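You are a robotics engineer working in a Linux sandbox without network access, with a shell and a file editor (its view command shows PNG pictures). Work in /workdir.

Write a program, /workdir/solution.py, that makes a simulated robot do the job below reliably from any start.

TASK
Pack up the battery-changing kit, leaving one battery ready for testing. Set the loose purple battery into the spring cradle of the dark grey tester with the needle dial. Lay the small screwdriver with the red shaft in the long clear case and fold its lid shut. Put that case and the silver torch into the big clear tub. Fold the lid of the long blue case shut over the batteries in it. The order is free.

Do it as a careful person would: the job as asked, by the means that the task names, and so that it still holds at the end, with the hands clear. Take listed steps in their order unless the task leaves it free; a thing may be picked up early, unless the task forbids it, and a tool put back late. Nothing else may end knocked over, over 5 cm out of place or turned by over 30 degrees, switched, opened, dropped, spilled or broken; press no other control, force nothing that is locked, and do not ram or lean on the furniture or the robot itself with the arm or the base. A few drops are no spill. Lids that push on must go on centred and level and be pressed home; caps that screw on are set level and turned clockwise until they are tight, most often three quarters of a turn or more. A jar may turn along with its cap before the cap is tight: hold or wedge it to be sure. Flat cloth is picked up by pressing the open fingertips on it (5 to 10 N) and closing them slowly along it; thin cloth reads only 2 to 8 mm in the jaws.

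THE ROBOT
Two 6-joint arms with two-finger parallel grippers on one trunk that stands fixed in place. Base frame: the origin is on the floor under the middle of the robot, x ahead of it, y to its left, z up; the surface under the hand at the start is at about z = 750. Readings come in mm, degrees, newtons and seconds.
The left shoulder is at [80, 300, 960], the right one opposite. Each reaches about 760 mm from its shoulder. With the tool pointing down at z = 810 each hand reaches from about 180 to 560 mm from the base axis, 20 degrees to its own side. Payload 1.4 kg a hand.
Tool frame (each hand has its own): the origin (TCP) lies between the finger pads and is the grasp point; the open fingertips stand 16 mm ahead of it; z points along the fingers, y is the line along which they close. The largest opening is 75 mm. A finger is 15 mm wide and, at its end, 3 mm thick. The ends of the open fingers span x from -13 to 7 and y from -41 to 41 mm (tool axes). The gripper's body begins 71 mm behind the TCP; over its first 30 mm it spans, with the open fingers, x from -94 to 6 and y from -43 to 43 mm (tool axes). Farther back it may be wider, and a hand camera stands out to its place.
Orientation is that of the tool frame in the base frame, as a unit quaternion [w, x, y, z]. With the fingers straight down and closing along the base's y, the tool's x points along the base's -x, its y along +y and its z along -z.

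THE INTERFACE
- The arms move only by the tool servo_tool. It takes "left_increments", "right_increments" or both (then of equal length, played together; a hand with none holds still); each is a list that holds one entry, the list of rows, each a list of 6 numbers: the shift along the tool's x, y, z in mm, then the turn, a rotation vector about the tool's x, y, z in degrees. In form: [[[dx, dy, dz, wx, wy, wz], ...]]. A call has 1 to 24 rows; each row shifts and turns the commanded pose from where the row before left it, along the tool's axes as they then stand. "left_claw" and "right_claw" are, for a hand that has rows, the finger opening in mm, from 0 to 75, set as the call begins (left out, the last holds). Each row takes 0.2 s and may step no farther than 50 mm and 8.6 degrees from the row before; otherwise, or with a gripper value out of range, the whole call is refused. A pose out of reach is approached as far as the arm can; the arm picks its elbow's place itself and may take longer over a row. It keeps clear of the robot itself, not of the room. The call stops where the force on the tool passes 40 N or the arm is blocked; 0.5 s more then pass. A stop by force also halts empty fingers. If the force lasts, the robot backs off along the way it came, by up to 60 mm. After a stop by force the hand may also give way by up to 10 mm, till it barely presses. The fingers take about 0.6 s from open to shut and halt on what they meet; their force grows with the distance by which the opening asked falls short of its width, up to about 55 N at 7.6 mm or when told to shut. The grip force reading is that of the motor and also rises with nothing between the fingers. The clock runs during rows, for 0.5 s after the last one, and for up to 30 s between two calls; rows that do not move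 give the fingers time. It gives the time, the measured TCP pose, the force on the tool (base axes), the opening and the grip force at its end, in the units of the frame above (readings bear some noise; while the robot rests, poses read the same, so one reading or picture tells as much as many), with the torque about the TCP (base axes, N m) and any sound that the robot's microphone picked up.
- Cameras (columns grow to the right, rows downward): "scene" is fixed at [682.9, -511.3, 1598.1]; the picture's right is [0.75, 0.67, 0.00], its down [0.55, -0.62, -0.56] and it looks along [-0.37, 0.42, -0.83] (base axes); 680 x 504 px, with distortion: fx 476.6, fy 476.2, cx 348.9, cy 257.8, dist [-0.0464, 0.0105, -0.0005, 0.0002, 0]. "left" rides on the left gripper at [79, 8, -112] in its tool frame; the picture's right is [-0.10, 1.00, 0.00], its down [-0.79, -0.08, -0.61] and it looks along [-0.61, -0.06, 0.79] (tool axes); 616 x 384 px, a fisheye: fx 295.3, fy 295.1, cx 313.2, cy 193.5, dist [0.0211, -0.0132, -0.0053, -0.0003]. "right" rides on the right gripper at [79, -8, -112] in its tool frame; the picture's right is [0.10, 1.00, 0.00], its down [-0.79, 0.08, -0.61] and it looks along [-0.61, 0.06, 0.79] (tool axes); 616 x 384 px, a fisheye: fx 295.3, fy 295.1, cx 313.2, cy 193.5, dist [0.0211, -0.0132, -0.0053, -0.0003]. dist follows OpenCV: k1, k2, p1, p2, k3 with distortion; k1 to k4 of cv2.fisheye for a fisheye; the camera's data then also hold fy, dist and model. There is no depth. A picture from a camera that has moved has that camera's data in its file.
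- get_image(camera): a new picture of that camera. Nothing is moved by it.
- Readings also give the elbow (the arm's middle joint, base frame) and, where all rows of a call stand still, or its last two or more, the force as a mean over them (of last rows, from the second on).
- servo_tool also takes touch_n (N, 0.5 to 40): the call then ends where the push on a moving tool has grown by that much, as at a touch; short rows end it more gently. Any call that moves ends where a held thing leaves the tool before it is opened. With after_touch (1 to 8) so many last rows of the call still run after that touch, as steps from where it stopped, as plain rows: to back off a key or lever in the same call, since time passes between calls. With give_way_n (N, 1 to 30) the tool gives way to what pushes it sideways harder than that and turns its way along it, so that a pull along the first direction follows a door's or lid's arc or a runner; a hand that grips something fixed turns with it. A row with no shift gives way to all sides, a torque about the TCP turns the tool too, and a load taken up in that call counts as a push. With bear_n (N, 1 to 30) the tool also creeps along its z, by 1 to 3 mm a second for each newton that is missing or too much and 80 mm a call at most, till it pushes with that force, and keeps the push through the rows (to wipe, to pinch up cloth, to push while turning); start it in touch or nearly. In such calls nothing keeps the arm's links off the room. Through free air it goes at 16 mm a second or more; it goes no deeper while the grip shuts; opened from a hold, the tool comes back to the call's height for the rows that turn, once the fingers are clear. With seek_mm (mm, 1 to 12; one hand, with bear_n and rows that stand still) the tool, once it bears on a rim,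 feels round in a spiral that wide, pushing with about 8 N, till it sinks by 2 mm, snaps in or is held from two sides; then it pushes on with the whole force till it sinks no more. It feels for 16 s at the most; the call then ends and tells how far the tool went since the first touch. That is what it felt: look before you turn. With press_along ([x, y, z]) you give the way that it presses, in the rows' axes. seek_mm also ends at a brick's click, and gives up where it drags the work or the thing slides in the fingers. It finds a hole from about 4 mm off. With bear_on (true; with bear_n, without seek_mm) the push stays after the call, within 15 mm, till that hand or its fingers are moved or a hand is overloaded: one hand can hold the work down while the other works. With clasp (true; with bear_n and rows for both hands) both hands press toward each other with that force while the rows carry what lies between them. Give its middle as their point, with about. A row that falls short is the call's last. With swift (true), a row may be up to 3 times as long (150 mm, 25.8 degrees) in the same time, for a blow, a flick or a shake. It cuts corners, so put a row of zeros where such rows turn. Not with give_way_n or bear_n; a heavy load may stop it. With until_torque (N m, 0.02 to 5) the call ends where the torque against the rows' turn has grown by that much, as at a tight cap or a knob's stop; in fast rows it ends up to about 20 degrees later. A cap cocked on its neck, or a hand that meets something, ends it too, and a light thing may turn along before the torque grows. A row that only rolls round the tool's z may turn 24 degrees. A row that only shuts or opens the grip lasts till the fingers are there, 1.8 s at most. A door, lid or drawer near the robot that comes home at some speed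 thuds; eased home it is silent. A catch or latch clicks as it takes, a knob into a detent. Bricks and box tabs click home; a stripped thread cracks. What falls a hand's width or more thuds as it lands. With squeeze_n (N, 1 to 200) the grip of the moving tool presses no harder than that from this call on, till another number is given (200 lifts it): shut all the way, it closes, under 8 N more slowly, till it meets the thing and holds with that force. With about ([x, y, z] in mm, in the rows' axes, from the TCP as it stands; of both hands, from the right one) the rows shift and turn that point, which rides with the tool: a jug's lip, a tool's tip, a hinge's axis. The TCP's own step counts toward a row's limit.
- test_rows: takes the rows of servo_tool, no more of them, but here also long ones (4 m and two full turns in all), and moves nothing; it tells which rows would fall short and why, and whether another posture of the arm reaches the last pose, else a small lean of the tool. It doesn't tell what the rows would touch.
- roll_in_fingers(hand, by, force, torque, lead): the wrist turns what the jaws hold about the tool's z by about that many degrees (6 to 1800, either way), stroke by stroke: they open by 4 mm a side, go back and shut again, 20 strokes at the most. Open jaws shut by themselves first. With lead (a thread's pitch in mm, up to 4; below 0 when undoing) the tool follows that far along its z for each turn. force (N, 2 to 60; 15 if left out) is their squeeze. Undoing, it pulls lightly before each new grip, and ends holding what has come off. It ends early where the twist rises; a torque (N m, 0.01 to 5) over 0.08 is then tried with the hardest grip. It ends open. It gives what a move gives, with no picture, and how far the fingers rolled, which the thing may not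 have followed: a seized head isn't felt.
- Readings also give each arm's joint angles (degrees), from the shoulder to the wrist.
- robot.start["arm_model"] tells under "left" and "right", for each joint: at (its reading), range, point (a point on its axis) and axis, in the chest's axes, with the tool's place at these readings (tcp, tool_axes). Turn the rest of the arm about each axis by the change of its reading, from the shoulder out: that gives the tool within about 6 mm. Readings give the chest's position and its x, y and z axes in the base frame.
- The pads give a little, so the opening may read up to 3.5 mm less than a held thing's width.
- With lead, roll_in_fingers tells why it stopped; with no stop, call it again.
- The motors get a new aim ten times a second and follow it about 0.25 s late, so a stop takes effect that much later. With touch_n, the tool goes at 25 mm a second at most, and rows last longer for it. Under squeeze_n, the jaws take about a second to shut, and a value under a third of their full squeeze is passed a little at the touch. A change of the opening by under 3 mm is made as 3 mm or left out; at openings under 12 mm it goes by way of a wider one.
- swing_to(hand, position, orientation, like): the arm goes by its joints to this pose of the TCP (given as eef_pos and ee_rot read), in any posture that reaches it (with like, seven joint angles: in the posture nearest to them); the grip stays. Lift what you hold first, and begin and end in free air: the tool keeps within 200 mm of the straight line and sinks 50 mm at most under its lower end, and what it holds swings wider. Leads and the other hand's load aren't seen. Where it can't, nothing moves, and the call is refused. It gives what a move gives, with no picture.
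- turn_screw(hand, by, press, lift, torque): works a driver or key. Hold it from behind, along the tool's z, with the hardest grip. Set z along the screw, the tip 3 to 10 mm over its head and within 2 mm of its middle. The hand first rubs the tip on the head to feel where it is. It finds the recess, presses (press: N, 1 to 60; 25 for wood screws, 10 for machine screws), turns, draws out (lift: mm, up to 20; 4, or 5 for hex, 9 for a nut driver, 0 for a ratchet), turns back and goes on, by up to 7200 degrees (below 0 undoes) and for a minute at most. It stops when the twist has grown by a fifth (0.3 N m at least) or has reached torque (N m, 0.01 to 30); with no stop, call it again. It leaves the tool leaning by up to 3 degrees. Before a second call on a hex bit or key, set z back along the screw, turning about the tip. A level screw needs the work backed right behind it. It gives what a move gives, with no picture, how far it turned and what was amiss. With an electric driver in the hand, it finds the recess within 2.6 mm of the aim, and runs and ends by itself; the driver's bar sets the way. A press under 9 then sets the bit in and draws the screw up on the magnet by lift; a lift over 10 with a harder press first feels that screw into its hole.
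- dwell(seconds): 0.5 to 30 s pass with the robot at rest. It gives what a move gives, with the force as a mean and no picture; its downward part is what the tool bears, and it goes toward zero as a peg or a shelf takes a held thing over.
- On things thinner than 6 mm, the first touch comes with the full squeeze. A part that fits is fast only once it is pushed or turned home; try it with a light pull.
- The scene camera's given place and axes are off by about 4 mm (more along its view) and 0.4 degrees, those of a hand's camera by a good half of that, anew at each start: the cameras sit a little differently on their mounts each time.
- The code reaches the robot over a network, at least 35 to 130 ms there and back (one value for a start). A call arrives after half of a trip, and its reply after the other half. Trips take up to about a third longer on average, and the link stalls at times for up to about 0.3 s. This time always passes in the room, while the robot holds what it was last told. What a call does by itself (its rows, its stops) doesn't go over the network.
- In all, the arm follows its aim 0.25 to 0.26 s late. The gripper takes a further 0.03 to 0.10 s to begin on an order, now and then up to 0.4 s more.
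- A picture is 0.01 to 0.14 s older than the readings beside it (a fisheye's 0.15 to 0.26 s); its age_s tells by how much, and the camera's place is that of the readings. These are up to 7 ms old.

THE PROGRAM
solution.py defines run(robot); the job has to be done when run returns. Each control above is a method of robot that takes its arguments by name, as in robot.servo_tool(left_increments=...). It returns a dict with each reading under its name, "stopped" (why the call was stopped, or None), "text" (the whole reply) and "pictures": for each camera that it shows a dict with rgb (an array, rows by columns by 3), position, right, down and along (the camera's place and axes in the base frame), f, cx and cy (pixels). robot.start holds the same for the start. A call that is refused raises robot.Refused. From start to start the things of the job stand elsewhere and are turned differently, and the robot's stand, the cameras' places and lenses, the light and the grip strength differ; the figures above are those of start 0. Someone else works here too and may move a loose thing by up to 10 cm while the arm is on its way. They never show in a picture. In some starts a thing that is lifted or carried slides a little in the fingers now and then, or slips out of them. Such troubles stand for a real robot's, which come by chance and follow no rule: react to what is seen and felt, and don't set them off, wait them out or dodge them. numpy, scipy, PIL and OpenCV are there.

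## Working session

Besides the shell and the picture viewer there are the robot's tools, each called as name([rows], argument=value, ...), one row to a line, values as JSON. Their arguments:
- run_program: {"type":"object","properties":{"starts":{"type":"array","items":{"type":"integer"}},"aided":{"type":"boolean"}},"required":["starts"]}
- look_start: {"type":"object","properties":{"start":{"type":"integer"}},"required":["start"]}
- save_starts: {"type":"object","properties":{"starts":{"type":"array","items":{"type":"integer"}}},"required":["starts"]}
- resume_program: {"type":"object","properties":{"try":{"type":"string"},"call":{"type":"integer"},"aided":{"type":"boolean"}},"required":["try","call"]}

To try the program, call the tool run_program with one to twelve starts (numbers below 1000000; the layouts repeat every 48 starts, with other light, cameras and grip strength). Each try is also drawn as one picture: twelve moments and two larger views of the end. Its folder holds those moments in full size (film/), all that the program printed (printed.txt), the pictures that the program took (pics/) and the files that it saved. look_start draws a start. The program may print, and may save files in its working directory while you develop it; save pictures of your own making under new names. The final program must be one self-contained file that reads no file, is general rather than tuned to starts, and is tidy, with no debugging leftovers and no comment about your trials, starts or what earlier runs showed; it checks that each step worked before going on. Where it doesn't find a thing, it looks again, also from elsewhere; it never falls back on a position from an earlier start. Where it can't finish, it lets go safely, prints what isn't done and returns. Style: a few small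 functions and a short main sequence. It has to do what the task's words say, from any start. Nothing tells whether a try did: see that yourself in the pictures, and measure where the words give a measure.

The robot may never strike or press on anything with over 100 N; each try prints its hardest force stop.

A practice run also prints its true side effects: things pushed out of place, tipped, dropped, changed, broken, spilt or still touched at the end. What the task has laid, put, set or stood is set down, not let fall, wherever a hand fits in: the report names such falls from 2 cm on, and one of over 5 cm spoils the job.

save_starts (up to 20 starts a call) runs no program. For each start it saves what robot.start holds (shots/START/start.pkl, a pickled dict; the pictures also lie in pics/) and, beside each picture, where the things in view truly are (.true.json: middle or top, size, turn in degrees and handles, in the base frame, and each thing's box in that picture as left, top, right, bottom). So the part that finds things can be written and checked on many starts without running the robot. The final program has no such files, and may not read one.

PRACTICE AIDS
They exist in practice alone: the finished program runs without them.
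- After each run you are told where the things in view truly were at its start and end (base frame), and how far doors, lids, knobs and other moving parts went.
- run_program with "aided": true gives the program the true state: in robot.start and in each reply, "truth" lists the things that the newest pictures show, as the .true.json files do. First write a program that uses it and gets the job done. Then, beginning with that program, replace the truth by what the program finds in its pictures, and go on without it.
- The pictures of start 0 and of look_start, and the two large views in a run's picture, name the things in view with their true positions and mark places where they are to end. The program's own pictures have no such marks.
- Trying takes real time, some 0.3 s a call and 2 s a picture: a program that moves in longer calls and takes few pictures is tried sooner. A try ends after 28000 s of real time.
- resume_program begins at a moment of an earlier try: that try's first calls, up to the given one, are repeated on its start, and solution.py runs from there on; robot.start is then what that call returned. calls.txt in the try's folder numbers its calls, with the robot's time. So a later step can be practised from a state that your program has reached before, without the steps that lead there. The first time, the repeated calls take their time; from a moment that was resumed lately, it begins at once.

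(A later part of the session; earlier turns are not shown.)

```bash
cd /workdir && cat src/g_arm.py src/h_bench.py src/e_things.py
```

```text
# ---------------------------------------------------------------- moving an arm

class Arm:
    """Moves one hand to true poses, making up for the friction in its soft joints."""
    FRICTION = np.array([0.36, 0.65, 0.3, 0.22, 0.38, 0.3])     # degrees that a joint trails its aim

    def __init__(self, robot, side):
        self.robot, self.side, self.chain = robot, side, Chain(robot.start, side)
        self.motors, self.adrift = self.chain.home, False
        self.note(robot.start)
        self.aim = self.motors = self.reading
        self.way_out = [shift(40 * Z) @ self.pose]
        self.take(None)

    def take(self, thing, hold=None):
        self.held, self.hold, self.load = thing, hold, thing.as_load(hold) if thing else np.zeros((0, 4))

    def inward(self, pose):
        """The level direction from a pose to the arm's foot."""
        return unit((self.chain.points[0] - pose[:3, 3]) * [1, 1, 0])

    def note(self, reply):
        w, *xyz = reply[f"{self.side}_ee_rot"]
        pose = frame(Rotation.from_quat([*xyz, w]).as_matrix().T, reply[f"{self.side}_eef_pos"])
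        self.read(pose, np.array(reply[f"{self.side}_joint angles"])[self.chain.used])
        self.gap, self.reply = reply[f"{self.side}_finger_gap"], reply

    def read(self, pose, seed):
        """Takes in a reading of the tool's pose; the joints follow their readings only beyond their play."""
        self.reading = self.chain.inverse(pose, seed)[0]
        self.motors = np.clip(self.motors, self.reading - self.chain.PLAY, self.reading + self.chain.PLAY)

    @property
    def links(self):
        return self.motors + self.chain.sag(self.motors)

    @property
    def pose(self):
        return self.chain.true_pose(self.links, self.chain.errors)

    def body(self):
        """The arm, its hand and its load as balls in the base frame."""
        joints = self.chain.forward(self.motors)[1]
        links = np.linspace(joints[:-1], joints[1:], 10).reshape(-1, 3)
        return np.vstack([balls(links, 55), placed(self.pose, np.vstack([hand_shape(int(self.gap)), self.load]))])

    def rows(self, start, end):
        step = inv(self.chain.forward(start)[0]) @ self.chain.forward(end)[0]
        if norm(step[:3, 3]) < 49 and norm(angles(step)) < 8.5:
            return [np.r_[step[:3, 3], angles(step)].tolist()]
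        return self.rows(start, (start + end) / 2) + self.rows((start + end) / 2, end)

    def send(self, aims, claw=None, **options):
        rows = [row for start, end in zip([self.aim, *aims], aims) for row in self.rows(start, end)]
        if claw is not None:
            options[f"{self.side}_claw"] = float(claw)
        for aim in aims:
            self.motors = np.clip(self.motors, aim - self.FRICTION - 0.2, aim + self.FRICTION + 0.2)
        for first in range(0, len(rows), 24):
            self.note(self.robot.servo_tool(**{f"{self.side}_increments": [rows[first:first + 24]]}, **options))
            hitch = self.reply["stopped"] or ("out of reach" in self.reply["text"] and "a pose is out of reach")
            if hitch:
                break
        self.aim, self.adrift = (self.reading, True) if hitch else (aims[-1], self.adrift)
        self.check_load()
        if hitch and "left the tool" in hitch:
            self.send(aims[np.argmin(norm(np.subtract(aims, self.reading), axis=1)):])
        elif hitch:
            raise Trouble(f"the {self.side} arm stopped: {hitch}")

    def check_load(self):
        if self.held and self.gap < self.held.grasp.width / 2:
            thing = self.held
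            thing.lay(self.pose @ self.hold, TABLE)
            thing.known = False
            self.take(None)
            raise Trouble(f"the {thing.name} slipped out of the fingers")

    def drive(self, targets, rest=0, forces=None, **options):
        """Takes the motors through the targets, aiming ahead of them by their friction and by the force to bear with at each."""
        lag, aims = np.clip(self.aim - self.motors, -self.FRICTION - 0.6, self.FRICTION + 0.6), []
        for start, end, force in zip([self.motors, *targets], targets, forces or itertools.repeat(0 * Z)):
            lag = np.clip(lag + 4 * (end - start), np.minimum(lag, -self.FRICTION), np.maximum(lag, self.FRICTION))
            aims.append(end + lag + self.chain.strain(end, force))
        self.send(aims + aims[-1:] * rest, **options)

    def follow(self, poses, **options):
        targets = [self.motors]
        for pose in poses:
            targets.append(self.chain.motors_for(pose, targets[-1])[0])
        self.drive(targets[1:], **options)

    def slide(self, goal, pace=20, **options):
        """Goes straight to a pose; pace is the length of a row."""
        self.follow(between(self.pose, goal, pace), **options)
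        if norm(difference(goal, self.pose)[:3]) > 12:
            raise Trouble(f"something is in the way of the {self.side} hand")

    def settle(self, goal, tolerance=1.5, tries=4):
        """Corrects what is left of the way to a pose, and gives how far off the hand has stayed."""
        for _ in range(tries):
            miss = difference(goal, self.pose)
            if norm(miss[:3]) < tolerance and norm(miss[3:]) < 1.5:
                break
            self.follow([goal])
        return norm(difference(goal, self.pose)[:3])

    def press(self, pose, force):
        """Goes to a pose and bears there with a force; gives how far above the pose the hand has stayed."""
        motors = self.chain.motors_for(pose, self.motors)[0]
        strain = self.chain.strain(motors, force)
        end = motors + strain + np.clip(strain, -self.FRICTION, self.FRICTION)
        self.send([self.aim + share * (end - self.aim) for share in (0.35, 0.7, 1, 1, 1)])
        return self.pose[2, 3] - pose[2, 3]

    def relax(self):
        """Stops pushing on whatever the hand touches."""
        self.send([self.motors] * 2)

    def swing(self, end, **options):
        """Goes through free air to the motors' angles, lifting the shoulder on the way if the hand would dip."""
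        self.withdraw()
        if self.adrift:
            self.anchor()
        shape = np.vstack([hand_shape(75), self.load])

        def path(shares, lift):
            return self.motors + np.outer(shares, end - self.motors) - np.outer(np.sin(np.pi * shares), [0, lift, 0, 0, 0, 0])

        for lift in range(0, 30, 3):
            poses = [self.chain.true_pose(q + self.chain.sag(q), self.chain.errors) for q in path(np.linspace(0, 1, 11), lift)]
            heights = [lowest(pose, shape) for pose in poses]
            if min(heights) > min(FREE_AIR, heights[0], heights[-1]) - 5:
                break
        steps = np.array([difference(*pair) for pair in zip(poses, poses[1:])])
        count = int(10 * max(norm(steps[:, :3], axis=1).max() / 42, norm(steps[:, 3:], axis=1).max() / 8)) + 1
        paces = np.cumsum([0.4] + [1] * count + [0.4])
        self.drive(path(paces / paces[-1], lift), rest=2, **options)
        if abs(end - self.motors).max() > 6:
            raise Trouble(f"the {self.side} arm fell short of a pose")

    def anchor(self):
        """Gives the arm a known aim again, which a stop takes away."""
        self.aim, self.adrift = self.reading, False
        self.note(self.robot.swing_to(hand=self.side, position=self.reply[f"{self.side}_eef_pos"],
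                                      orientation=self.reply[f"{self.side}_ee_rot"],
                                      like=self.reply[f"{self.side}_joint angles"]))

    def withdraw(self, **options):
        """Goes back up to free air the way it came down."""
        if self.way_out:
            stations = [self.pose] + self.way_out
            self.way_out = stations[-1:]
            self.follow([pose for leg, pace in zip(zip(stations, stations[1:]), (12, 25, 25)) for pose in between(*leg, pace)], **options)
            self.way_out = []

    def set_jaws(self, opening, **options):
        self.send([self.aim], claw=opening, **options)
# ---------------------------------------------------------------- the bench: both arms and the things

class Grasp(NamedTuple):
    """How a thing is taken across its length."""
    stations: tuple     # where along it
    height: float       # of the gripped line above its underside
    depth: float        # how far ahead of the TCP that line lies
    width: float
    opening: float      # of the jaws as they come down round it
    release: float      # of the jaws as they let it go
    rolls: tuple        # how far the hand may lean sideways as it picks
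    keep_off: float = 0  # how far the fingers stay from its middle


class Thing:
    """A thing of the job; sure is the agreement from which a sighting of it counts."""

    def __init__(self, name, kind, sure, grasp=None):
        self.name, self.kind, self.sure, self.grasp = name, kind, sure, grasp
        self.pose, self.known, self.contents = None, False, []

    def move_to(self, pose):
        for thing in self.contents:
            thing.move_to(pose @ inv(self.pose) @ thing.pose)
        self.pose = pose

    def lay(self, line, base):
        """Notes that it lies on a floor of the given height, under the line along which it was held."""
        self.move_to(shift([*line[:2, 3], base]) @ turn(heading(line[:3, 0]) * Z))

    def find(self, views, area=None, margin=0.0, freedoms=FLAT):
        """Looks for it within the area, or else round its last place, and tells whether it was seen."""
        base, hints = (TABLE, []) if self.pose is None else (self.pose[2, 3], [self.pose])
        reach = 115 + np.ptp(self.kind.bulk[:, 0]) / 2
        area = area or (self.pose[:2, 3] - reach, self.pose[:2, 3] + reach)
        sighting = search(self.kind, views, area, base, hints, freedoms)
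        if sighting.agreement < self.sure + margin:
            return False
        self.move_to(sighting.pose)
        self.known = True
        return True

    def points(self):
        return apply(self.pose, self.kind.bulk)

    def as_load(self, hold):
        """Its shape in the frame of the tool that holds it."""
        corners = np.vstack([part[0] for part in self.kind.parts])
        return balls(apply(hold @ shift(-self.grasp.height * Z), np.vstack([corners[::3], self.kind.bulk[::13]])))


class Bench:
    LOOKOUTS = np.array([           # joint angles from which either hand overlooks its half of the table
        (8, 5, 105, 84, 90, 0), (48, 22, 84, 80, 80, 25), (25, 36, 64, 72, 100, -15),
        (3, 24, 86, 52, 90, -65), (-20, 16, 94, 78, 84, 5)])
    PARKED = np.array([-68, 21, 90, 68, 90, 0])

    def __init__(self, robot):
        self.robot, self.arms = robot, [Arm(robot, side) for side in ("left", "right")]
        self.screwdriver = Thing("screwdriver", SCREWDRIVER, 0.65, Grasp((-15, -40), 6.5, 11, 13, 28, 23, (0, 10, 20)))
        self.torch = Thing("torch", TORCH, 0.4, Grasp((-20, -45, 5), 17, 3, 30, 46, 38, (0, 12, 24)))
        self.battery = Thing("battery", BATTERY, 0.6, Grasp((-15, -10), 7, 12.5, 14, 25, 19, (0, 10, 20, 30)))
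        self.clear_case = Thing("clear case", CLEAR_OPEN, 0.5, Grasp((26, -26, 38, -38), 14, 8, 68, 75, 75, (0,), 18))
        self.blue_case = Thing("blue case", BLUE_OPEN, 0.5)
        self.tester = Thing("tester", TESTER, 0.55)
        self.tub = Thing("tub", TUB, 0.55)
        self.things = [value for value in vars(self).values() if isinstance(value, Thing)]
        self.calibration = self.area = self.at_work = None
        self.tub_pulled = np.zeros(3)

    def survey(self):
        """Shows the table to both hands' cameras, calibrates the arms on these pictures and finds the things."""
        views = []
        for arm in self.arms[::-1]:
            own = [View(self.robot.start["pictures"][arm.side], arm.chain, arm.links)]
            for lookout in self.LOOKOUTS:
                arm.swing(lookout)
                own.append(self.picture(arm))
            arm.swing(self.PARKED)
            find_fingertips(arm.chain, own)
            views += own
        views.append(self.picture())
        self.calibration = Calibration([arm.chain for arm in self.arms], views)
        self.area = work_area(views)
        for thing in self.things:
            thing.find(views, self.area)

    def use(self, arm):
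        """Gets the other arm out of the way."""
        if self.at_work not in (arm, None):
            self.at_work.swing(self.PARKED)
        self.at_work = arm

    def picture(self, arm=None):
        camera = arm.side if arm else "scene"
        picture = self.robot.get_image(camera=camera)["pictures"][camera]
        if not arm:
            return View(picture)
        arm.read(camera_pose(picture) @ inv(arm.chain.mount), arm.motors)
        return View(picture, arm.chain, arm.links, arm.gap)

    def look(self, arm):
        """A view from a hand's camera, which also serves to keep the calibration up to date."""
        view = self.picture(arm)
        self.calibration.add(view)
        if arm.held:
            view.hide(placed(arm.pose @ arm.hold @ shift(-arm.held.grasp.height * Z), balls(arm.held.kind.bulk, 4)))
        return view

    def overlook(self):
        """A view from the scene camera."""
        view = self.picture()
        view.pose = self.calibration.survey[-1].pose
        for arm in self.arms:
            view.hide(arm.body())
        return view

    def locate(self, *things):
        """Looks again, from more and more places, for those of the things whose place is not known."""
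        for thing in things:
            if not thing.known and not self.seek(thing):
                raise Trouble(f"the {thing.name} is nowhere to be seen")

    def seek(self, thing):
        last_place = np.array([400, 1, TABLE]) if thing.pose is None else thing.pose[:3, 3]
        views = []
        for arm in [arm for arm in self.arms if arm.held] or sorted(self.arms, key=lambda arm: norm(arm.chain.points[0] - last_place)):
            self.use(arm)
            for lookout in sorted(self.LOOKOUTS, key=lambda q: norm(arm.chain.forward(q)[0][:3, 3] - last_place)):
                arm.swing(lookout, claw=None if arm.held else 75)
                views += [self.look(arm)]
                if len(views) > 1 and thing.find(views + [self.overlook()], self.area, margin=0.15):
                    return True
        return thing.find(views + [self.overlook()], self.area)

    def confirm(self, thing, views):
        """Checks that a thing is still about where it was, and gives the small correction of its pose."""
        before = thing.pose
        thing.known = thing.find(views)
        if not thing.known:
            raise Trouble(f"the {thing.name} is not to be seen where it was")
        if norm(thing.points() - apply(before, thing.kind.bulk), axis=1).max() > 15:
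            raise Trouble(f"the {thing.name} has been moved")
        return thing.pose @ inv(before)

    def mind_others(self, views, *own):
        """Makes sure that none of the other things on the table has been moved, maybe into the way."""
        for thing in self.things:
            if thing.known and thing not in own and thing.pose[2, 3] < TABLE + 1:
                before, agreement = thing.pose, fit_outline(thing.kind, thing.pose, views).agreement
                if agreement < thing.sure and thing.find(views, margin=max(0.1, agreement + 0.25 - thing.sure)):
                    if norm(difference(thing.pose, before)[:3]) > 15:
                        raise Trouble(f"the {thing.name} has been moved")
                    thing.move_to(before)

    def room(self, *without):
        return Room([thing.points() for thing in self.things if thing.known and thing not in without])
# ---------------------------------------------------------------- what the things look like

class Paint(NamedTuple):
    """A colour: its ranges of red, blue and light, and the mix of channels in which its rim shows."""
    low: tuple
    high: tuple
    contrast: tuple


WOOD = Paint((-0.16, -0.4, -1.3), (0.16, 0.12, 0.6), ())
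CLEAR = Paint((-0.13, 0.12, -0.6), (0.0, 0.4, 0.7), (-3, -1, 4, 0, 0, 0))
BLUISH = Paint((-0.35, 0.15, -0.7), (-0.08, 0.55, 0.5), (-3, 0, 3, 0, 0, 0))
PAST_BLUISH = BLUISH._replace(contrast=(3, 0, -3, 0, 0, 0))
TEAL = Paint((-0.7, 0.25, -0.8), (-0.22, 0.7, 0.3), (-2, 0, 2, 0, 0, 0))
SILVER = Paint((-0.2, 0.24, -0.8), (-0.04, 0.48, 2), (0, 0, 0, -1.5, 1.5, 0))
PALE = SILVER._replace(contrast=(0, 1, 0, 0, 0, 0))
PURPLE = Paint((0.02, 0.45, -1.3), (0.5, 1.2, 0.4), (0, -1.5, 1.5, 0, 0, 0))
WHITE = Paint((-0.25, 0.2, -0.2), (0.05, 0.5, 2), (0.3, 0.4, 0.3, 0, 0, 0))
RED = Paint((0.25, -0.15, -1.6), (2, 0.5, 0.2), (2, -2, 0, 0, 0, 0))
SLATE = Paint((-0.7, 0.3, -2.2), (-0.1, 1.0, -0.35), (-1, -0.5, 0.5, 0, 0, 0))
YELLOW = Paint((-0.1, -2, -0.8), (0.5, -0.3, 1), (1, 0.5, -1.5, 0, 0, 0))


def rod(*rings):
    """The rings of a round part along x, each given by its x, radius and height."""
    around = np.linspace(0, 2 * np.pi, 24, endpoint=False)
    return np.vstack([np.c_[x + 0 * around, r * np.cos(around), z + r * np.sin(around)] for x, r, z in rings])


def rod_bulk(*rings):
    """Points all over such a round part."""
    xs, radii, heights = np.transpose(rings)
    return rod(*((x, np.interp(x, xs, radii), np.interp(x, xs, heights)) for x in np.arange(xs[0], xs[-1] + 1, 6)))[::2]


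def plate(xs, ys, z, corner=0.0):
    """The rim of a level rectangle with round corners."""
    around = np.radians(np.arange(7.5, 360, 15))
    x, y = np.cos(around), np.sin(around)
    return np.c_[np.where(x > 0, xs[1] - corner, xs[0] + corner) + corner * x,
                 np.where(y > 0, ys[1] - corner, ys[0] + corner) + corner * y, z + 0 * x]


class Kind(NamedTuple):
    """A kind of thing: convex parts with their paints, and points that fill it.

    Its frame stands on the table under its middle, with x along its length.
    """
    parts: list
    bulk: np.ndarray
    symmetry: int = 360     # the turn after which it looks the same
    marks: list = None      # level patches of paint to spot it by, where its parts won't do
    sleeved: bool = False   # whether its parts are round bands whose paint leaves their ends bare


def hinge(width, height, angle):
    """The pose of a case's lid, turned open about the upper edge of its +y side."""
    return shift([0, width / 2, height]) @ turn(-angle * X) @ shift([0, -width / 2, -height])


def case_kind(paint, length, width, height, angle):
    xs, ys = np.array([-length, length]) / 2, np.array([-width, width]) / 2
    inset, lid = np.array([3, -3]), hinge(width, height, angle)
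    tray = np.vstack([plate(xs + inset, ys + inset, 0, 4), plate(xs, ys, height, 6)])
    cover = apply(lid, np.vstack([plate(xs, ys, height, 6), plate(xs + inset / 2, ys + inset / 2, height + 7, 5)]))
    edge = apply(lid, lattice(xs + 2 * inset, [ys[0], ys[0] + 3], [height, height + 7]))
    parts = [(tray, paint), (cover, paint), (edge, paint)] if angle else [(np.vstack([tray, cover]), paint)]
    walls = block((xs[0], ys[0], 0), (xs[1], ys[1], height))
    walls = walls[(abs(walls[:, 0]) > xs[1] - 1) | (abs(walls[:, 1]) > ys[1] - 1)]
    bulk = np.vstack([walls, apply(lid, block((xs[0], ys[0], height), (xs[1], ys[1], height + 7), 7))])
    return Kind(parts, bulk, 360 if angle else 180)


BATTERY = Kind([(rod((-24.5, 7, 7), (9.5, 7, 7)), PURPLE), (rod((9.5, 7, 7), (23, 7, 7)), PALE)],
               rod_bulk((-24, 7, 7), (24, 7, 7)), sleeved=True)
TESTER = Kind([(np.vstack([plate((-42.2, 36.4), (-13, 89.3), z, 2) for z in (0, 22.4)]), SLATE),
               (plate((-34.8, 29), (43, 81.7), 22.7), WHITE),
               (np.vstack([plate((-9.6, 3.6), (17.4, 30.6), z, 6.6) for z in (23, 27)]), YELLOW)],
              np.vstack([block((-43, 14, 0), (37, 90, 22.5)), block((-43, -14, 0), (-32, 14, 22.5)),
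                         block((26, -14, 0), (37, 14, 24)), plate((-9.6, 3.6), (17.4, 30.6), 27, 6.6)]))
SCREWDRIVER = Kind([(rod((-64, 6, 6.5), (12, 6, 6.5)), CLEAR), (rod((13, 2.5, 6.5), (56, 2.3, 6.5)), RED)],
                   rod_bulk((-69, 6.5, 6.5), (12, 6.5, 6.5), (15, 3, 6.5), (69, 3, 6.5)))
TORCH = Kind([(rod((-81, 14, 14), (26, 15, 19.5)), SILVER),
              (rod((26, 15, 19.5), (44, 21, 20.5), (83, 21.7, 22)), SILVER)],
             rod_bulk((-84, 14, 14), (26, 15, 19.5), (44, 21, 21), (84, 22, 22)))
TUB = Kind([(np.vstack([rounded_square(136.6, 90.5), rounded_square(136.2, 102.6), rounded_square(111.5, 7.4)]), BLUISH),
            (rounded_square(123.2, 102.7), PAST_BLUISH)],
           np.vstack([rounded_square(103 + 0.18 * z, z, 150) for z in range(8, 117, 6)] +
                     [rounded_square(half, z, 150) for half, z in ((136, 91), (136, 97), (136, 103), (130, 109), (128, 116))]),
           180, [(rounded_square(half, z, stretch=1), BLUISH) for half, z in ((110, 6), (135, 100))])
CLEAR_SIZE, BLUE_SIZE = (212, 68, 19), (200, 74, 20)
CLEAR_OPEN, CLEAR_SHUT = (case_kind(CLEAR, *CLEAR_SIZE, angle) for angle in (95, 0))
BLUE_OPEN, BLUE_SHUT = (case_kind(TEAL, *BLUE_SIZE, angle) for angle in (90, 0))
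```

```bash
cd /workdir && cat src/c_views.py src/f_finding.py; cat fake.py t59.py
```

```text
# ---------------------------------------------------------------- pictures

def camera_pose(picture):
    return frame([picture["right"], picture["down"], picture["along"]], picture["position"])


def sample(image, pixels, border=0):
    """The image's values at an array of pixels of any shape."""
    flat = pixels.reshape(-1, 2).astype(np.float32)
    padded = np.pad(flat, ((0, -len(flat) % 1024), (0, 0))).reshape(-1, 1024, 2)
    values = cv2.remap(image, padded, None, cv2.INTER_LINEAR, borderValue=(border,) * 4)
    return values.reshape(-1, *image.shape[2:])[:len(flat)].reshape(pixels.shape[:-1] + image.shape[2:])


def blur(image, sigma):
    return cv2.GaussianBlur(image, (0, 0), sigma)


class View:
    """A picture with the best estimate of where it was taken from."""

    def __init__(self, picture, chain=None, links=None, gap=75):
        self.lens, self.rgb, self.chain, self.links = picture, np.asarray(picture["rgb"], np.uint8), chain, links
        self.pose = self.given = camera_pose(picture)
        self.own_error = np.zeros(6)
        self.grain = None
        self.measure_colours()
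        self.clear = self.past_hand(gap) if chain else np.ones(self.red.shape, np.uint8)

    def measure_colours(self):
        """Takes colours relative to the table's wood, which cancels the colour cast.

        The tints red, blue and light are log ratios; shadows do not show in the first two.
        """
        logs = np.log(blur(np.float32(self.rgb), 1.0) + 3)
        tints = np.dstack([logs[..., 0] - logs[..., 1], logs[..., 2] - logs[..., 1], logs[..., 1]])
        wood = np.median(tints[cv2.inRange(tints, (-0.1, -1, 3), (0.4, -0.22, 6)) > 0], 0)
        self.tints = tints - wood
        self.red, self.blue, self.light = np.moveaxis(self.tints, 2, 0)
        self.gain = np.exp(-wood[2] - np.array([wood[0], 0, wood[1]]))

    def channels(self, pixels):
        """The relative red, green and blue at the pixels, then the three tints."""
        return np.concatenate([self.gain * (3.0 + sample(self.rgb, pixels)), sample(self.tints, pixels)], -1)

    def shows(self, pixels):
        return sample(np.float32(self.clear), pixels) > 0.9

    def past_hand(self, gap):
        """Marks the pixels that are hidden neither by the hand nor by the lens's rim."""
        rows, cols = np.indices(self.red.shape)
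        clear = (np.hypot(cols - self.lens["cx"], rows - self.lens["cy"]) < 300).astype(np.uint8)
        sections = [lattice([back, front], [gap / 2, gap / 2 + thick], [z]) for z, back, front, thick in FINGER]
        pieces = [np.vstack(pair) * [1, side, 1] for pair in zip(sections, sections[1:]) for side in (-1, 1)]
        for piece in pieces + [lattice([-92, 8], np.linspace(-55, 55, 9), [-58, -85])]:
            pixels = self.project(piece, self.chain.true_mount(self.chain.errors))
            cv2.fillConvexPoly(clear, cv2.convexHull(np.int32(pixels + 0.5)), 0)
        return cv2.erode(clear, np.ones((5, 5)))

    def hide(self, shape):
        """Leaves out of account what lies behind some balls: rows of x, y, z and radius."""
        radii = 3 + self.lens["f"] * shape[:, 3] / norm(shape[:, :3] - self.pose[:3, 3], axis=1)
        for (col, row), radius in zip(self.project(shape[:, :3]), radii):
            cv2.circle(self.clear, (int(col), int(row)), int(radius), 0, -1)

    def project(self, points, pose=None):
        x, y, z = np.moveaxis(apply(inv(self.pose if pose is None else pose), points), -1, 0)
        k, radius = self.lens["dist"], np.hypot(x, y) + 1e-9
        if self.lens.get("model") == "fisheye":
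            angle = np.arctan2(radius, z).clip(0, 1.5)
            scale = angle * np.polyval([k[3], k[2], k[1], k[0], 1], angle ** 2) / radius
            u, v = x * scale, y * scale
        else:
            x, y = x / np.maximum(z, radius / 2), y / np.maximum(z, radius / 2)
            square = x * x + y * y
            scale = np.polyval([k[4], k[1], k[0], 1], square)
            u = x * scale + 2 * k[2] * x * y + k[3] * (square + 2 * x * x)
            v = y * scale + 2 * k[3] * x * y + k[2] * (square + 2 * y * y)
        return np.stack([self.lens["f"] * u + self.lens["cx"], self.lens["fy"] * v + self.lens["cy"]], -1)


def find_fingertips(chain, views):
    """Takes the camera's shift on its mount from where the dark, open fingertips show."""
    found = []
    for expected in views[0].project(FINGER_MARKS, chain.mount):
        pixels = lattice(np.arange(-22, 22, 0.25), np.arange(-24, 26, 0.25), [0])[:, :2].reshape(176, -1, 2) + expected
        brightest = np.max([view.channels(pixels)[..., 0] for view in views], 0)
        count, labels, stats, _ = cv2.connectedComponentsWithStats(np.uint8(brightest < 0.72))
        finger = pixels[labels == 1 + stats[1:, 4].argmax()] if count > 1 else pixels[0]
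        found.append(finger[finger[:, 1] < finger[:, 1].min() + 5].mean(0))
    fit = least_squares(lambda moved: (views[0].project(FINGER_MARKS - moved, chain.mount) - found).ravel(), np.zeros(3))
    if norm(fit.fun) < 3 and norm(fit.x) < 12:
        chain.errors[6:9] = chain.likely_errors[6:9] = fit.x


# ---------------------------------------------------------------- calibration on the table's grain

CELL, PATCH = 1.5, 20       # the table's map has cells of that size, and a patch reaches that many cells round its middle
MAP_CORNER = np.array([160, -800, TABLE])
MAP_KNOTS = (MAP_CORNER + CELL * lattice(np.arange(1.5, 496, 4), np.arange(1.5, 1068, 4), [0])).reshape(124, -1, 3)


class Grain(NamedTuple):
    """The wood's fine pattern on the table's map, the share of each patch that it covers, and the pose it was laid out from."""
    pattern: np.ndarray
    cover: np.ndarray
    pose: np.ndarray


def map_grain(view):
    """Lays a view's grain out on the table's map, leaving out things and shadows' edges."""
    grey = np.log(view.rgb.mean(2, dtype=np.float32) + 8)
    smooth = blur(grey, 2.0)
    edge = np.hypot(cv2.Sobel(smooth, -1, 1, 0), cv2.Sobel(smooth, -1, 0, 1)) / 8 > 0.025
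    wood = (abs(blur(view.red, 1.5)) < 0.16) & (abs(blur(view.blue, 1.5) + 0.18) < 0.3) & (view.light > -1.3)
    wood = cv2.erode((wood & ~edge) * view.clear, np.ones((5, 5)))
    slant = norm((MAP_KNOTS - view.pose[:3, 3])[..., :2], axis=-1) / (view.pose[2, 3] - TABLE)
    pixels, slant = (cv2.resize(np.float32(knots), None, fx=4, fy=4) for knots in (view.project(MAP_KNOTS), slant))
    mask = np.float32((sample(np.float32(wood), pixels) > 0.9) & (slant < 2))
    values = sample(grey, pixels) * mask
    fine, coarse = (blur(values, s / CELL) / (blur(mask, s / CELL) + 1e-4) for s in (1.3, 6))
    cover = cv2.blur(mask, (2 * PATCH + 1,) * 2)[::PATCH, ::PATCH].copy()
    view.grain = Grain(np.int8(100 * np.tanh((fine - coarse) / 0.025) * mask), cover, view.pose)


def peak_offset(before, peak, after):
    return (after - before) / (2 * (2 * peak - before - after) + 1e-9)


def shared_patches(one, other):
    return np.argwhere((one.cover > 0.65) & (other.cover > 0.5)) * PATCH


def match_grain(one, other, reach):
    """Pairs of rays, each in its camera's axes, that meet the same patch of the table."""
    def cut(grain, middle, half):
        return np.float32(grain.pattern[middle[0] - half:middle[0] + half + 1, middle[1] - half:middle[1] + half + 1])

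    cells, pairs = int(reach / CELL), []
    for middle in shared_patches(one, other):
        if np.any(middle < PATCH + cells) or np.any(middle + PATCH + cells >= one.pattern.shape):
            continue
        scores = cv2.matchTemplate(cut(other, middle, PATCH + cells), cut(one, middle, PATCH), cv2.TM_CCORR_NORMED)
        _, best, _, (col, row) = cv2.minMaxLoc(scores)
        if best > 0.35 and 0 < row < 2 * cells and 0 < col < 2 * cells:
            moved = [row - cells + peak_offset(*scores[row - 1:row + 2, col]),
                     col - cells + peak_offset(*scores[row, col - 1:col + 2])]
            pairs.append([apply(inv(one.pose), MAP_CORNER + CELL * np.r_[middle, 0]),
                          apply(inv(other.pose), MAP_CORNER + CELL * np.r_[middle + moved, 0])])
    return np.reshape(pairs, (-1, 2, 3))


def meet_table(poses, rays):
    """Where rays meet the table, and how that moves with a shift and a turn of their camera."""
    along = np.einsum("nij,nj->ni", poses[:, :3, :3], rays)
    along *= ((TABLE - poses[:, 2, 3]) / along[:, 2])[:, None]
    by_shift = np.concatenate([np.tile(np.eye(2), (len(rays), 1, 1)), -along[:, :2, None] / along[:, 2:, None]], 2)
    by_turn = np.radians(np.cross(along[:, None], by_shift))
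    return (poses[:, :3, 3] + along)[:, :2], np.concatenate([by_shift, by_turn], 2)


class Calibration:
    """Finds the arms' errors and the cameras' true poses that make all pictures agree on the table."""
    OWN_SPREAD = {"scene": np.array([5, 5, 5, 0.4, 0.4, 0.4]), "hand": np.array([0.5, 0.5, 0.5, 0.1, 0.1, 0.1])}
    RECENT = 8

    def __init__(self, chains, survey):
        self.chains, self.survey, self.views = chains, survey, list(survey)
        for reach in (54, 24, 9):
            for view in survey:
                self.place(view)
                map_grain(view)
            self.matches = {(a, b): match_grain(a.grain, b.grain, reach) for a, b in itertools.combinations(survey, 2)}
            self.solve(np.geomspace(reach / 2, max(1, reach / 15), 8))

    def place(self, view):
        base = view.chain.true_camera(view.links, view.chain.errors) if view.chain else view.given
        view.pose = nudged(base, view.own_error)

    def add(self, view):
        self.place(view)
        map_grain(view)
        self.views = self.survey + self.views[len(self.survey):][-self.RECENT:]
        self.matches = {pair: rays for pair, rays in self.matches.items() if set(pair) <= set(self.views)}
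        for old in sorted(self.views, key=lambda old: len(shared_patches(view.grain, old.grain)))[-6:]:
            self.matches[view, old] = match_grain(view.grain, old.grain, 9)
        self.views.append(view)
        self.solve([3, 1.5, 1])

    def pose_slopes(self):
        """How each view's pose changes with the unknowns: the arms' errors, then each view's own."""
        count = len(self.views)
        slopes = np.hstack([np.zeros((6 * count, 36)), np.eye(6 * count)])
        for i, view in enumerate(self.views):
            if view.chain:
                chain, column = view.chain, 18 * self.chains.index(view.chain)
                poses = [chain.true_camera(view.links, chain.errors + e) for e in 0.01 * np.eye(19, 18)]
                slopes[6 * i:6 * i + 6, column:column + 18] = np.transpose(
                    [difference(pose, poses[-1]) / 0.01 for pose in poses[:-1]])
        return slopes

    def solve(self, tolerances):
        rays = np.concatenate(list(self.matches.values()))
        owners = np.concatenate([np.tile([self.views.index(view) for view in pair], (len(matches), 1))
                                 for pair, matches in self.matches.items()])
        columns = np.broadcast_to(6 * owners[:, None, :, None] + np.arange(6), (len(rays), 2, 2, 6)).ravel()
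        spreads = np.concatenate([chain.ERROR_SPREAD for chain in self.chains] +
                                 [self.OWN_SPREAD["hand" if view.chain else "scene"] for view in self.views])
        likely = np.concatenate([chain.likely_errors for chain in self.chains] + [np.zeros(6 * len(self.views))])
        slopes = self.pose_slopes()
        for tolerance in tolerances:
            poses = np.array([view.pose for view in self.views])
            (a, by_a), (b, by_b) = (meet_table(poses[owners[:, k]], rays[:, k]) for k in (0, 1))
            weight = 1 / (1 + np.sum((a - b) ** 2, 1) / tolerance ** 2) / max(tolerance / 2, 1)
            entries = np.stack([by_a, -by_b], 2) * weight[:, None, None, None]
            jacobian = sparse.csr_matrix((entries.ravel(), (np.arange(2 * len(rays)).repeat(12), columns)),
                                         (2 * len(rays), len(slopes)))
            state = np.concatenate([c.errors for c in self.chains] + [v.own_error for v in self.views])
            normal = slopes.T @ (jacobian.T @ jacobian).toarray() @ slopes + np.diag(spreads ** -2.0)
            pull = slopes.T @ (jacobian.T @ ((a - b) * weight[:, None]).ravel()) + (state - likely) / spreads ** 2
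            state -= np.linalg.solve(normal, pull)
            for chain, errors in zip(self.chains, state[:36].reshape(2, 18)):
                chain.errors = errors
            for view, error in zip(self.views, state[36:].reshape(-1, 6)):
                view.own_error = error
                self.place(view)
# ---------------------------------------------------------------- finding things

FLAT = np.eye(6)[[0, 1, 5]]         # the freedoms of a thing that lies on a known floor
LOOSE = np.eye(6)[[0, 1, 2, 4, 5]]  # those of one that may lie at any height and tilt


class Sighting(NamedTuple):
    """A fitted pose and the share of the visible outline that agrees with it, less if little is visible."""
    pose: np.ndarray
    agreement: float


def sleeve_rim(eye, corners):
    """Points that go round the side which a round band along x turns to the eye."""
    middle, (length, _, width) = corners.mean(0), np.ptp(corners, axis=0)
    toward = (eye - middle)[1:]
    around = np.radians(heading(toward)) + np.arccos(min(width / 2 / norm(toward), 0.9)) * np.linspace(-1, 1, 13)
    arc = middle + width / 2 * np.c_[0 * around, np.cos(around), np.sin(around)]
    return np.vstack([arc + length / 2 * X, arc[::-1] - length / 2 * X])


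def outline(view, pose, corners, sleeved, count=64):
    """Points, in the thing's frame, that go round a part as the view sees it."""
    eye = apply(inv(pose), view.pose[:3, 3])
    corners = sleeve_rim(eye, corners) if sleeved else corners
    rays = corners - eye
    along = unit(rays.mean(0))
    flat = 1000 * rays @ np.linalg.svd(along[None])[2][1:].T / (rays @ along)[:, None]
    order = np.arange(len(flat)) if sleeved else cv2.convexHull(np.float32(flat), returnPoints=False).ravel()
    order = np.append(order, order[0])
    length = np.r_[0, np.cumsum(norm(np.diff(flat[order], axis=0), axis=1))]
    stations = np.linspace(0, length[-1], count, endpoint=False)
    return np.transpose([np.interp(stations, length, column) for column in corners[order].T])


def edge_offsets(view, pose, points, paint, freedoms, reach):
    """For the visible points of an outline: how far out the picture's edge lies (pixels, nan
    where there is none), and how the point moves outward with each freedom of the pose."""
    pixels, *moved = view.project(np.array([apply(pose @ step_pose(step), points) for step in [np.zeros(6), *freedoms]]))
    normals = (np.roll(pixels, 1, 0) - np.roll(pixels, -1, 0))[:, ::-1] * [1, -1]
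    normals *= np.sign(np.sum(normals * (pixels - pixels.mean(0)))) / (norm(normals, axis=1, keepdims=True) + 1e-9)
    steps = np.arange(-reach - 1.5, reach + 1.6, 0.5)
    lines = pixels[:, None] + steps[:, None] * normals[:, None]
    beside = normals[:, None, ::-1] * [1, -1]
    values = view.channels(np.array([lines - beside, lines, lines + beside])).mean(0) @ paint.contrast
    falls = sum(values[:, i:i - 6] - values[:, 6 - i:len(steps) - i] for i in (0, 1, 2)) / 2.5
    clear = view.shows(lines)
    falls *= clear[:, :-6] & clear[:, 6:]
    best = 1 + np.argmax((np.minimum(falls, 0.3 + falls / 4) * (1 - (steps[3:-3] / reach) ** 2 / 2))[:, 1:-1], 1)
    before, peak, after = (falls[np.arange(len(best)), best + i] for i in (-1, 0, 1))
    offsets = np.where(peak > 0.12, steps[best + 3] + np.clip(peak_offset(before, peak, after), -1, 1) / 2, np.nan)
    seen = clear[:, abs(steps) < 2.6].all(1)
    return offsets[seen], np.sum((np.array(moved) - pixels) * normals, 2).T[seen]


def fit_outline(kind, pose, views, freedoms=FLAT, reaches=(8, 5, 3, 3)):
    """Moves the pose till the parts' outlines lie on the pictures' edges."""
    for reach in reaches:
        found = [edge_offsets(view, pose, outline(view, pose, corners, kind.sleeved), paint, freedoms, reach)
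                 for view in views for corners, paint in kind.parts]
        offsets, slopes = (np.concatenate(column) for column in zip(*found))
        good, change = np.isfinite(offsets), np.zeros(len(freedoms))
        for tolerance in np.geomspace(reach, reach / 4, 5):
            weighted = slopes[good].T / (1 + ((offsets[good] - slopes[good] @ change) / tolerance) ** 2) ** 2
            change = np.linalg.solve(weighted @ slopes[good] + 0.1 * np.eye(len(change)), weighted @ offsets[good])
        pose = pose @ step_pose(change @ freedoms)
    agreeing = np.sum(abs(offsets - slopes @ change) < 1.5)
    return Sighting(pose, agreeing / max(len(offsets), 0.65 * 64 * len(kind.parts)))


def paint_map(views, paint, cells):
    """For each point, the share of the views in which it shows the paint."""
    hits, looks = 0, 0.3
    for view in views:
        painted = cv2.inRange(view.tints, paint.low, paint.high) / np.float32(255)
        both = sample(np.dstack([painted * view.clear, view.clear]), view.project(cells))
        hits, looks = hits + both[..., 0], looks + both[..., 1]
    return hits / looks


def stencil(corners, yaw, cell):
    """A filter that answers to a part's footprint with nothing of its paint round it."""
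    gap = 1 + int(np.ptp(corners[:, 2]) / 6 / cell)
    half = int(norm(corners[:, :2], axis=1).max() / cell) + 2 * gap + 4
    footprint = apply(turn(yaw * Z), corners)[:, 1::-1] / cell + half
    inside = cv2.fillConvexPoly(np.zeros((2 * half + 1,) * 2, np.float32),
                                cv2.convexHull(np.int32(footprint * 16)), 1, shift=4)
    ring = cv2.dilate(inside, np.ones((4 * gap + 5,) * 2)) - cv2.dilate(inside, np.ones((2 * gap + 1,) * 2))
    return inside / inside.sum() - ring / ring.sum()


def likely_poses(kind, views, area, base, count=6, cell=3.0):
    """The poses at which the parts' paints stand out best."""
    xs, ys = (np.arange(low, high, cell) for low, high in zip(*area))
    yaws = np.arange(0, kind.symmetry, 6)
    scores = np.zeros((len(yaws), len(xs), len(ys)), np.float32)
    for corners, paint in kind.marks or kind.parts:
        shown = paint_map(views, paint, lattice(xs, ys, [base + corners[:, 2].mean()]).reshape(len(xs), -1, 3))
        scores += [cv2.filter2D(shown, -1, stencil(corners, yaw, cell), borderType=cv2.BORDER_REPLICATE) for yaw in yaws]
    span = int(np.ptp(kind.bulk[:, 1]) / 4 / cell) + 2
    for _ in range(count):
        k, i, j = np.unravel_index(scores.argmax(), scores.shape)
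        if scores[k, i, j] > 0.15 * len(kind.parts):
            yield shift([xs[i], ys[j], base]) @ turn(yaws[k] * Z)
        scores[np.arange(k - 4, k + 5) % len(yaws), max(i - span, 0):i + span + 1, max(j - span, 0):j + span + 1] = 0


def search(kind, views, area, base, hints=(), freedoms=FLAT):
    """The best sighting of a kind of thing that lies at one of the hinted poses or else within the area."""
    best = Sighting(np.eye(4), 0)
    for pose in itertools.chain(hints, likely_poses(kind, views, area, base)):
        nearest = sorted(views, key=lambda view: (not view.shows(view.project(pose[:3, 3])), norm(view.pose[:3, 3] - pose[:3, 3])))
        sighting = fit_outline(kind, pose, nearest[:4], freedoms)
        if sighting.agreement > best.agreement + (0.05 if hints else 0):
            best = sighting
        if hints and best.agreement > 0.88:
            break
    if hints:
        turns = round(heading((inv(best.pose) @ hints[0])[:3, 0]) / kind.symmetry)
        best = best._replace(pose=best.pose @ turn(turns * kind.symmetry * Z))
    return best


def work_area(views):
    """The part of the table in which things may lie, from its near edge on."""
    xs = np.arange(150, 400, 3.0)
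    wood = paint_map(views, WOOD, lattice(xs, np.arange(-500, 500, 10), [TABLE]).reshape(len(xs), -1, 3)).mean(1)
    edge = xs[np.argmax(wood > 0.5 * wood.max())]
    return (edge, -720), (edge + 600, 620)
# a kinematic stand-in for the robot with perfect perception, to shake out code errors and plans
exec(open("dev.py").read())
class Fake:
    class Refused(Exception): pass
    def __init__(s,n):
        s.start=start(n); s.k={h:Chain(s.start,h) for h in ('left','right')}; s.q={h:k.home.copy() for h,k in s.k.items()}; s.gap={h:75 for h in s.k}; s.t=0; s.calls=0; s.bench=None
    def servo_tool(s,**k):
        r={'stopped':None,'text':''}; s.calls+=1
        for h,c in s.k.items():
            if h+'_increments' in k:
                rows=k[h+'_increments'][0]; assert 1<=len(rows)<=24; s.t+=0.2*len(rows)+0.6; p=c.forward(s.q[h])[0]
                for row in rows:
                    assert norm(row[:3])<=50 and norm(row[3:])<=8.6
                    p=p@step_pose(np.array(row)); s.q[h],miss=c.inverse(p,s.q[h])
                    if miss>3: print('   short',h,round(miss),s.q[h])
                if h+'_claw' in k:
                    s.gap[h]=k[h+'_claw']
                    if 'squeeze_n' in k: s.gap[h]=s.width
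            p=c.forward(s.q[h])[0]; x=Rotation.from_matrix(p[:3,:3]).as_quat()
            r.update({h+'_eef_pos':p[:3,3],h+'_ee_rot':[x[3],*x[:3]],h+'_joint angles':np.insert(s.q[h],2,0),h+'_finger_gap':s.gap[h],h+'_contact_force':[0,0,0],h+'_gripper_force':0})
        r['t']=s.t; return r
Arm.FRICTION=Arm.FRICTION*0; Chain.PLAY=Chain.PLAY*0
Bench.look=Bench.overlook=lambda s,arm=None:None
say=lambda *a:0
fit_outline=lambda kind,*a:Sighting(None,any(kind is k for k in (CLEAR_SHUT,BLUE_SHUT)))
_press=Arm.press
Arm.press=lambda s,p,f:min(_press(s,p,f*0),-4)
Chain.strain=lambda s,q,f:0*q
Thing.find=lambda s,*a,**k:True
Bench.mind_others=lambda *a:None
_pb=press_battery
def press_battery(b): _pb(b); b.battery.pose=in_cradle(b.tester,PLATE,SEAT,0)
def meet_plate(b,arm,grip): arm.slide(in_cradle(b.tester,PLATE,SEAT+1.5,TILT)@grip); return PLATE
_pick=pick
def pick(bench,thing,plan): bench.robot.width=thing.grasp.width; PICKS.append('%s:%s'%(thing.name[:5],plan.arm.side[0])); _pick(bench,thing,plan)
_drag=drag_tub
def drag_tub(b,m): b.robot.width=14; PICKS.append('DRAG%d'%norm(m)); _drag(b,m)
Bench.seek=lambda s,t:setattr(t,'known',True) or True
_ap=approach
def approach(b,arm,thing,route,*a,**k): PICKS.append('%.0f'%route.cost); return _ap(b,arm,thing,route,*a,**k)
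if __name__=='__main__':
  for n in (range(int(sys.argv[1]),48,2) if len(sys.argv)==2 else map(int,sys.argv[2:])):
    r=Fake(n); b=Bench(r); T=truth(n); PICKS=[]; t=time.time()
    for th,nm in zip(b.things,('small screwdriver','torch','doubtful battery','clear case','blue case','tester cradle','clear plastic tub')): th.pose=truepose(T[nm]); th.known=True
    for a in b.arms: a.chain.errors[16]=-1
    e=b.tester.pose[0,3]-369; b.area=(e,-720),(e+600,620)
    for a in b.arms:
        for l in [*b.LOOKOUTS,b.PARKED]: a.swing(l)
    t0=r.t; ok=[attempt(b,st,1) for st in JOB]
    print(n,'ok' if all(ok) else ok,' '.join(PICKS),'sim %.0f+%.0f calls %d cpu %.1f'%(t0,r.t-t0,r.calls,time.time()-t),flush=True)
exec(open("fake.py").read().split("if __name__")[0])
def setup(n,shut=True):
    r=Fake(n); b=Bench(r); T=truth(n)
    for th,nm in zip(b.things,('small screwdriver','torch','doubtful battery','clear case','blue case','tester cradle','clear plastic tub')): th.pose=truepose(T[nm]); th.known=True
    for a in b.arms: a.chain.errors[16]=-1
    e=b.tester.pose[0,3]-369; b.area=(e,-720),(e+600,620)
    if shut: b.clear_case.kind=CLEAR_SHUT; b.blue_case.kind=BLUE_SHUT; b.things.remove(b.screwdriver)
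    return b
if __name__=='__main__':
  for n in map(int,sys.argv[1:]):
    b=setup(n); print('==',n,{t.name:(*t.pose[:2,3].round().astype(int).tolist(),round(heading(t.pose[:3,0]))) for t in b.things})
    bat=b.battery; tester=b.tester
    spots = Spots([(0, in_cradle(tester, PLATE - 6, SEAT + 3, TILT))], CRADLE_FLOOR, b.room(bat), in_cradle(tester, PLATE + 6, SEAT + 2, 3), ((0, 42), (2, 36)))
    for a in b.arms:
      for c,h in holds(bat.grasp):
        p=pick_route(a,bat,bat.pose,h,b.room(bat),99); q=place_route(a,bat,h,spots,99)
        if p or q: print(a.side,'x',round(inv(h)[0,3]),'pitch',angles(h@DOWN).round()[[1,2]],'%.1f'%c,'pick',p and round(p.cost,1),'place',q and round(q.cost,1))
```

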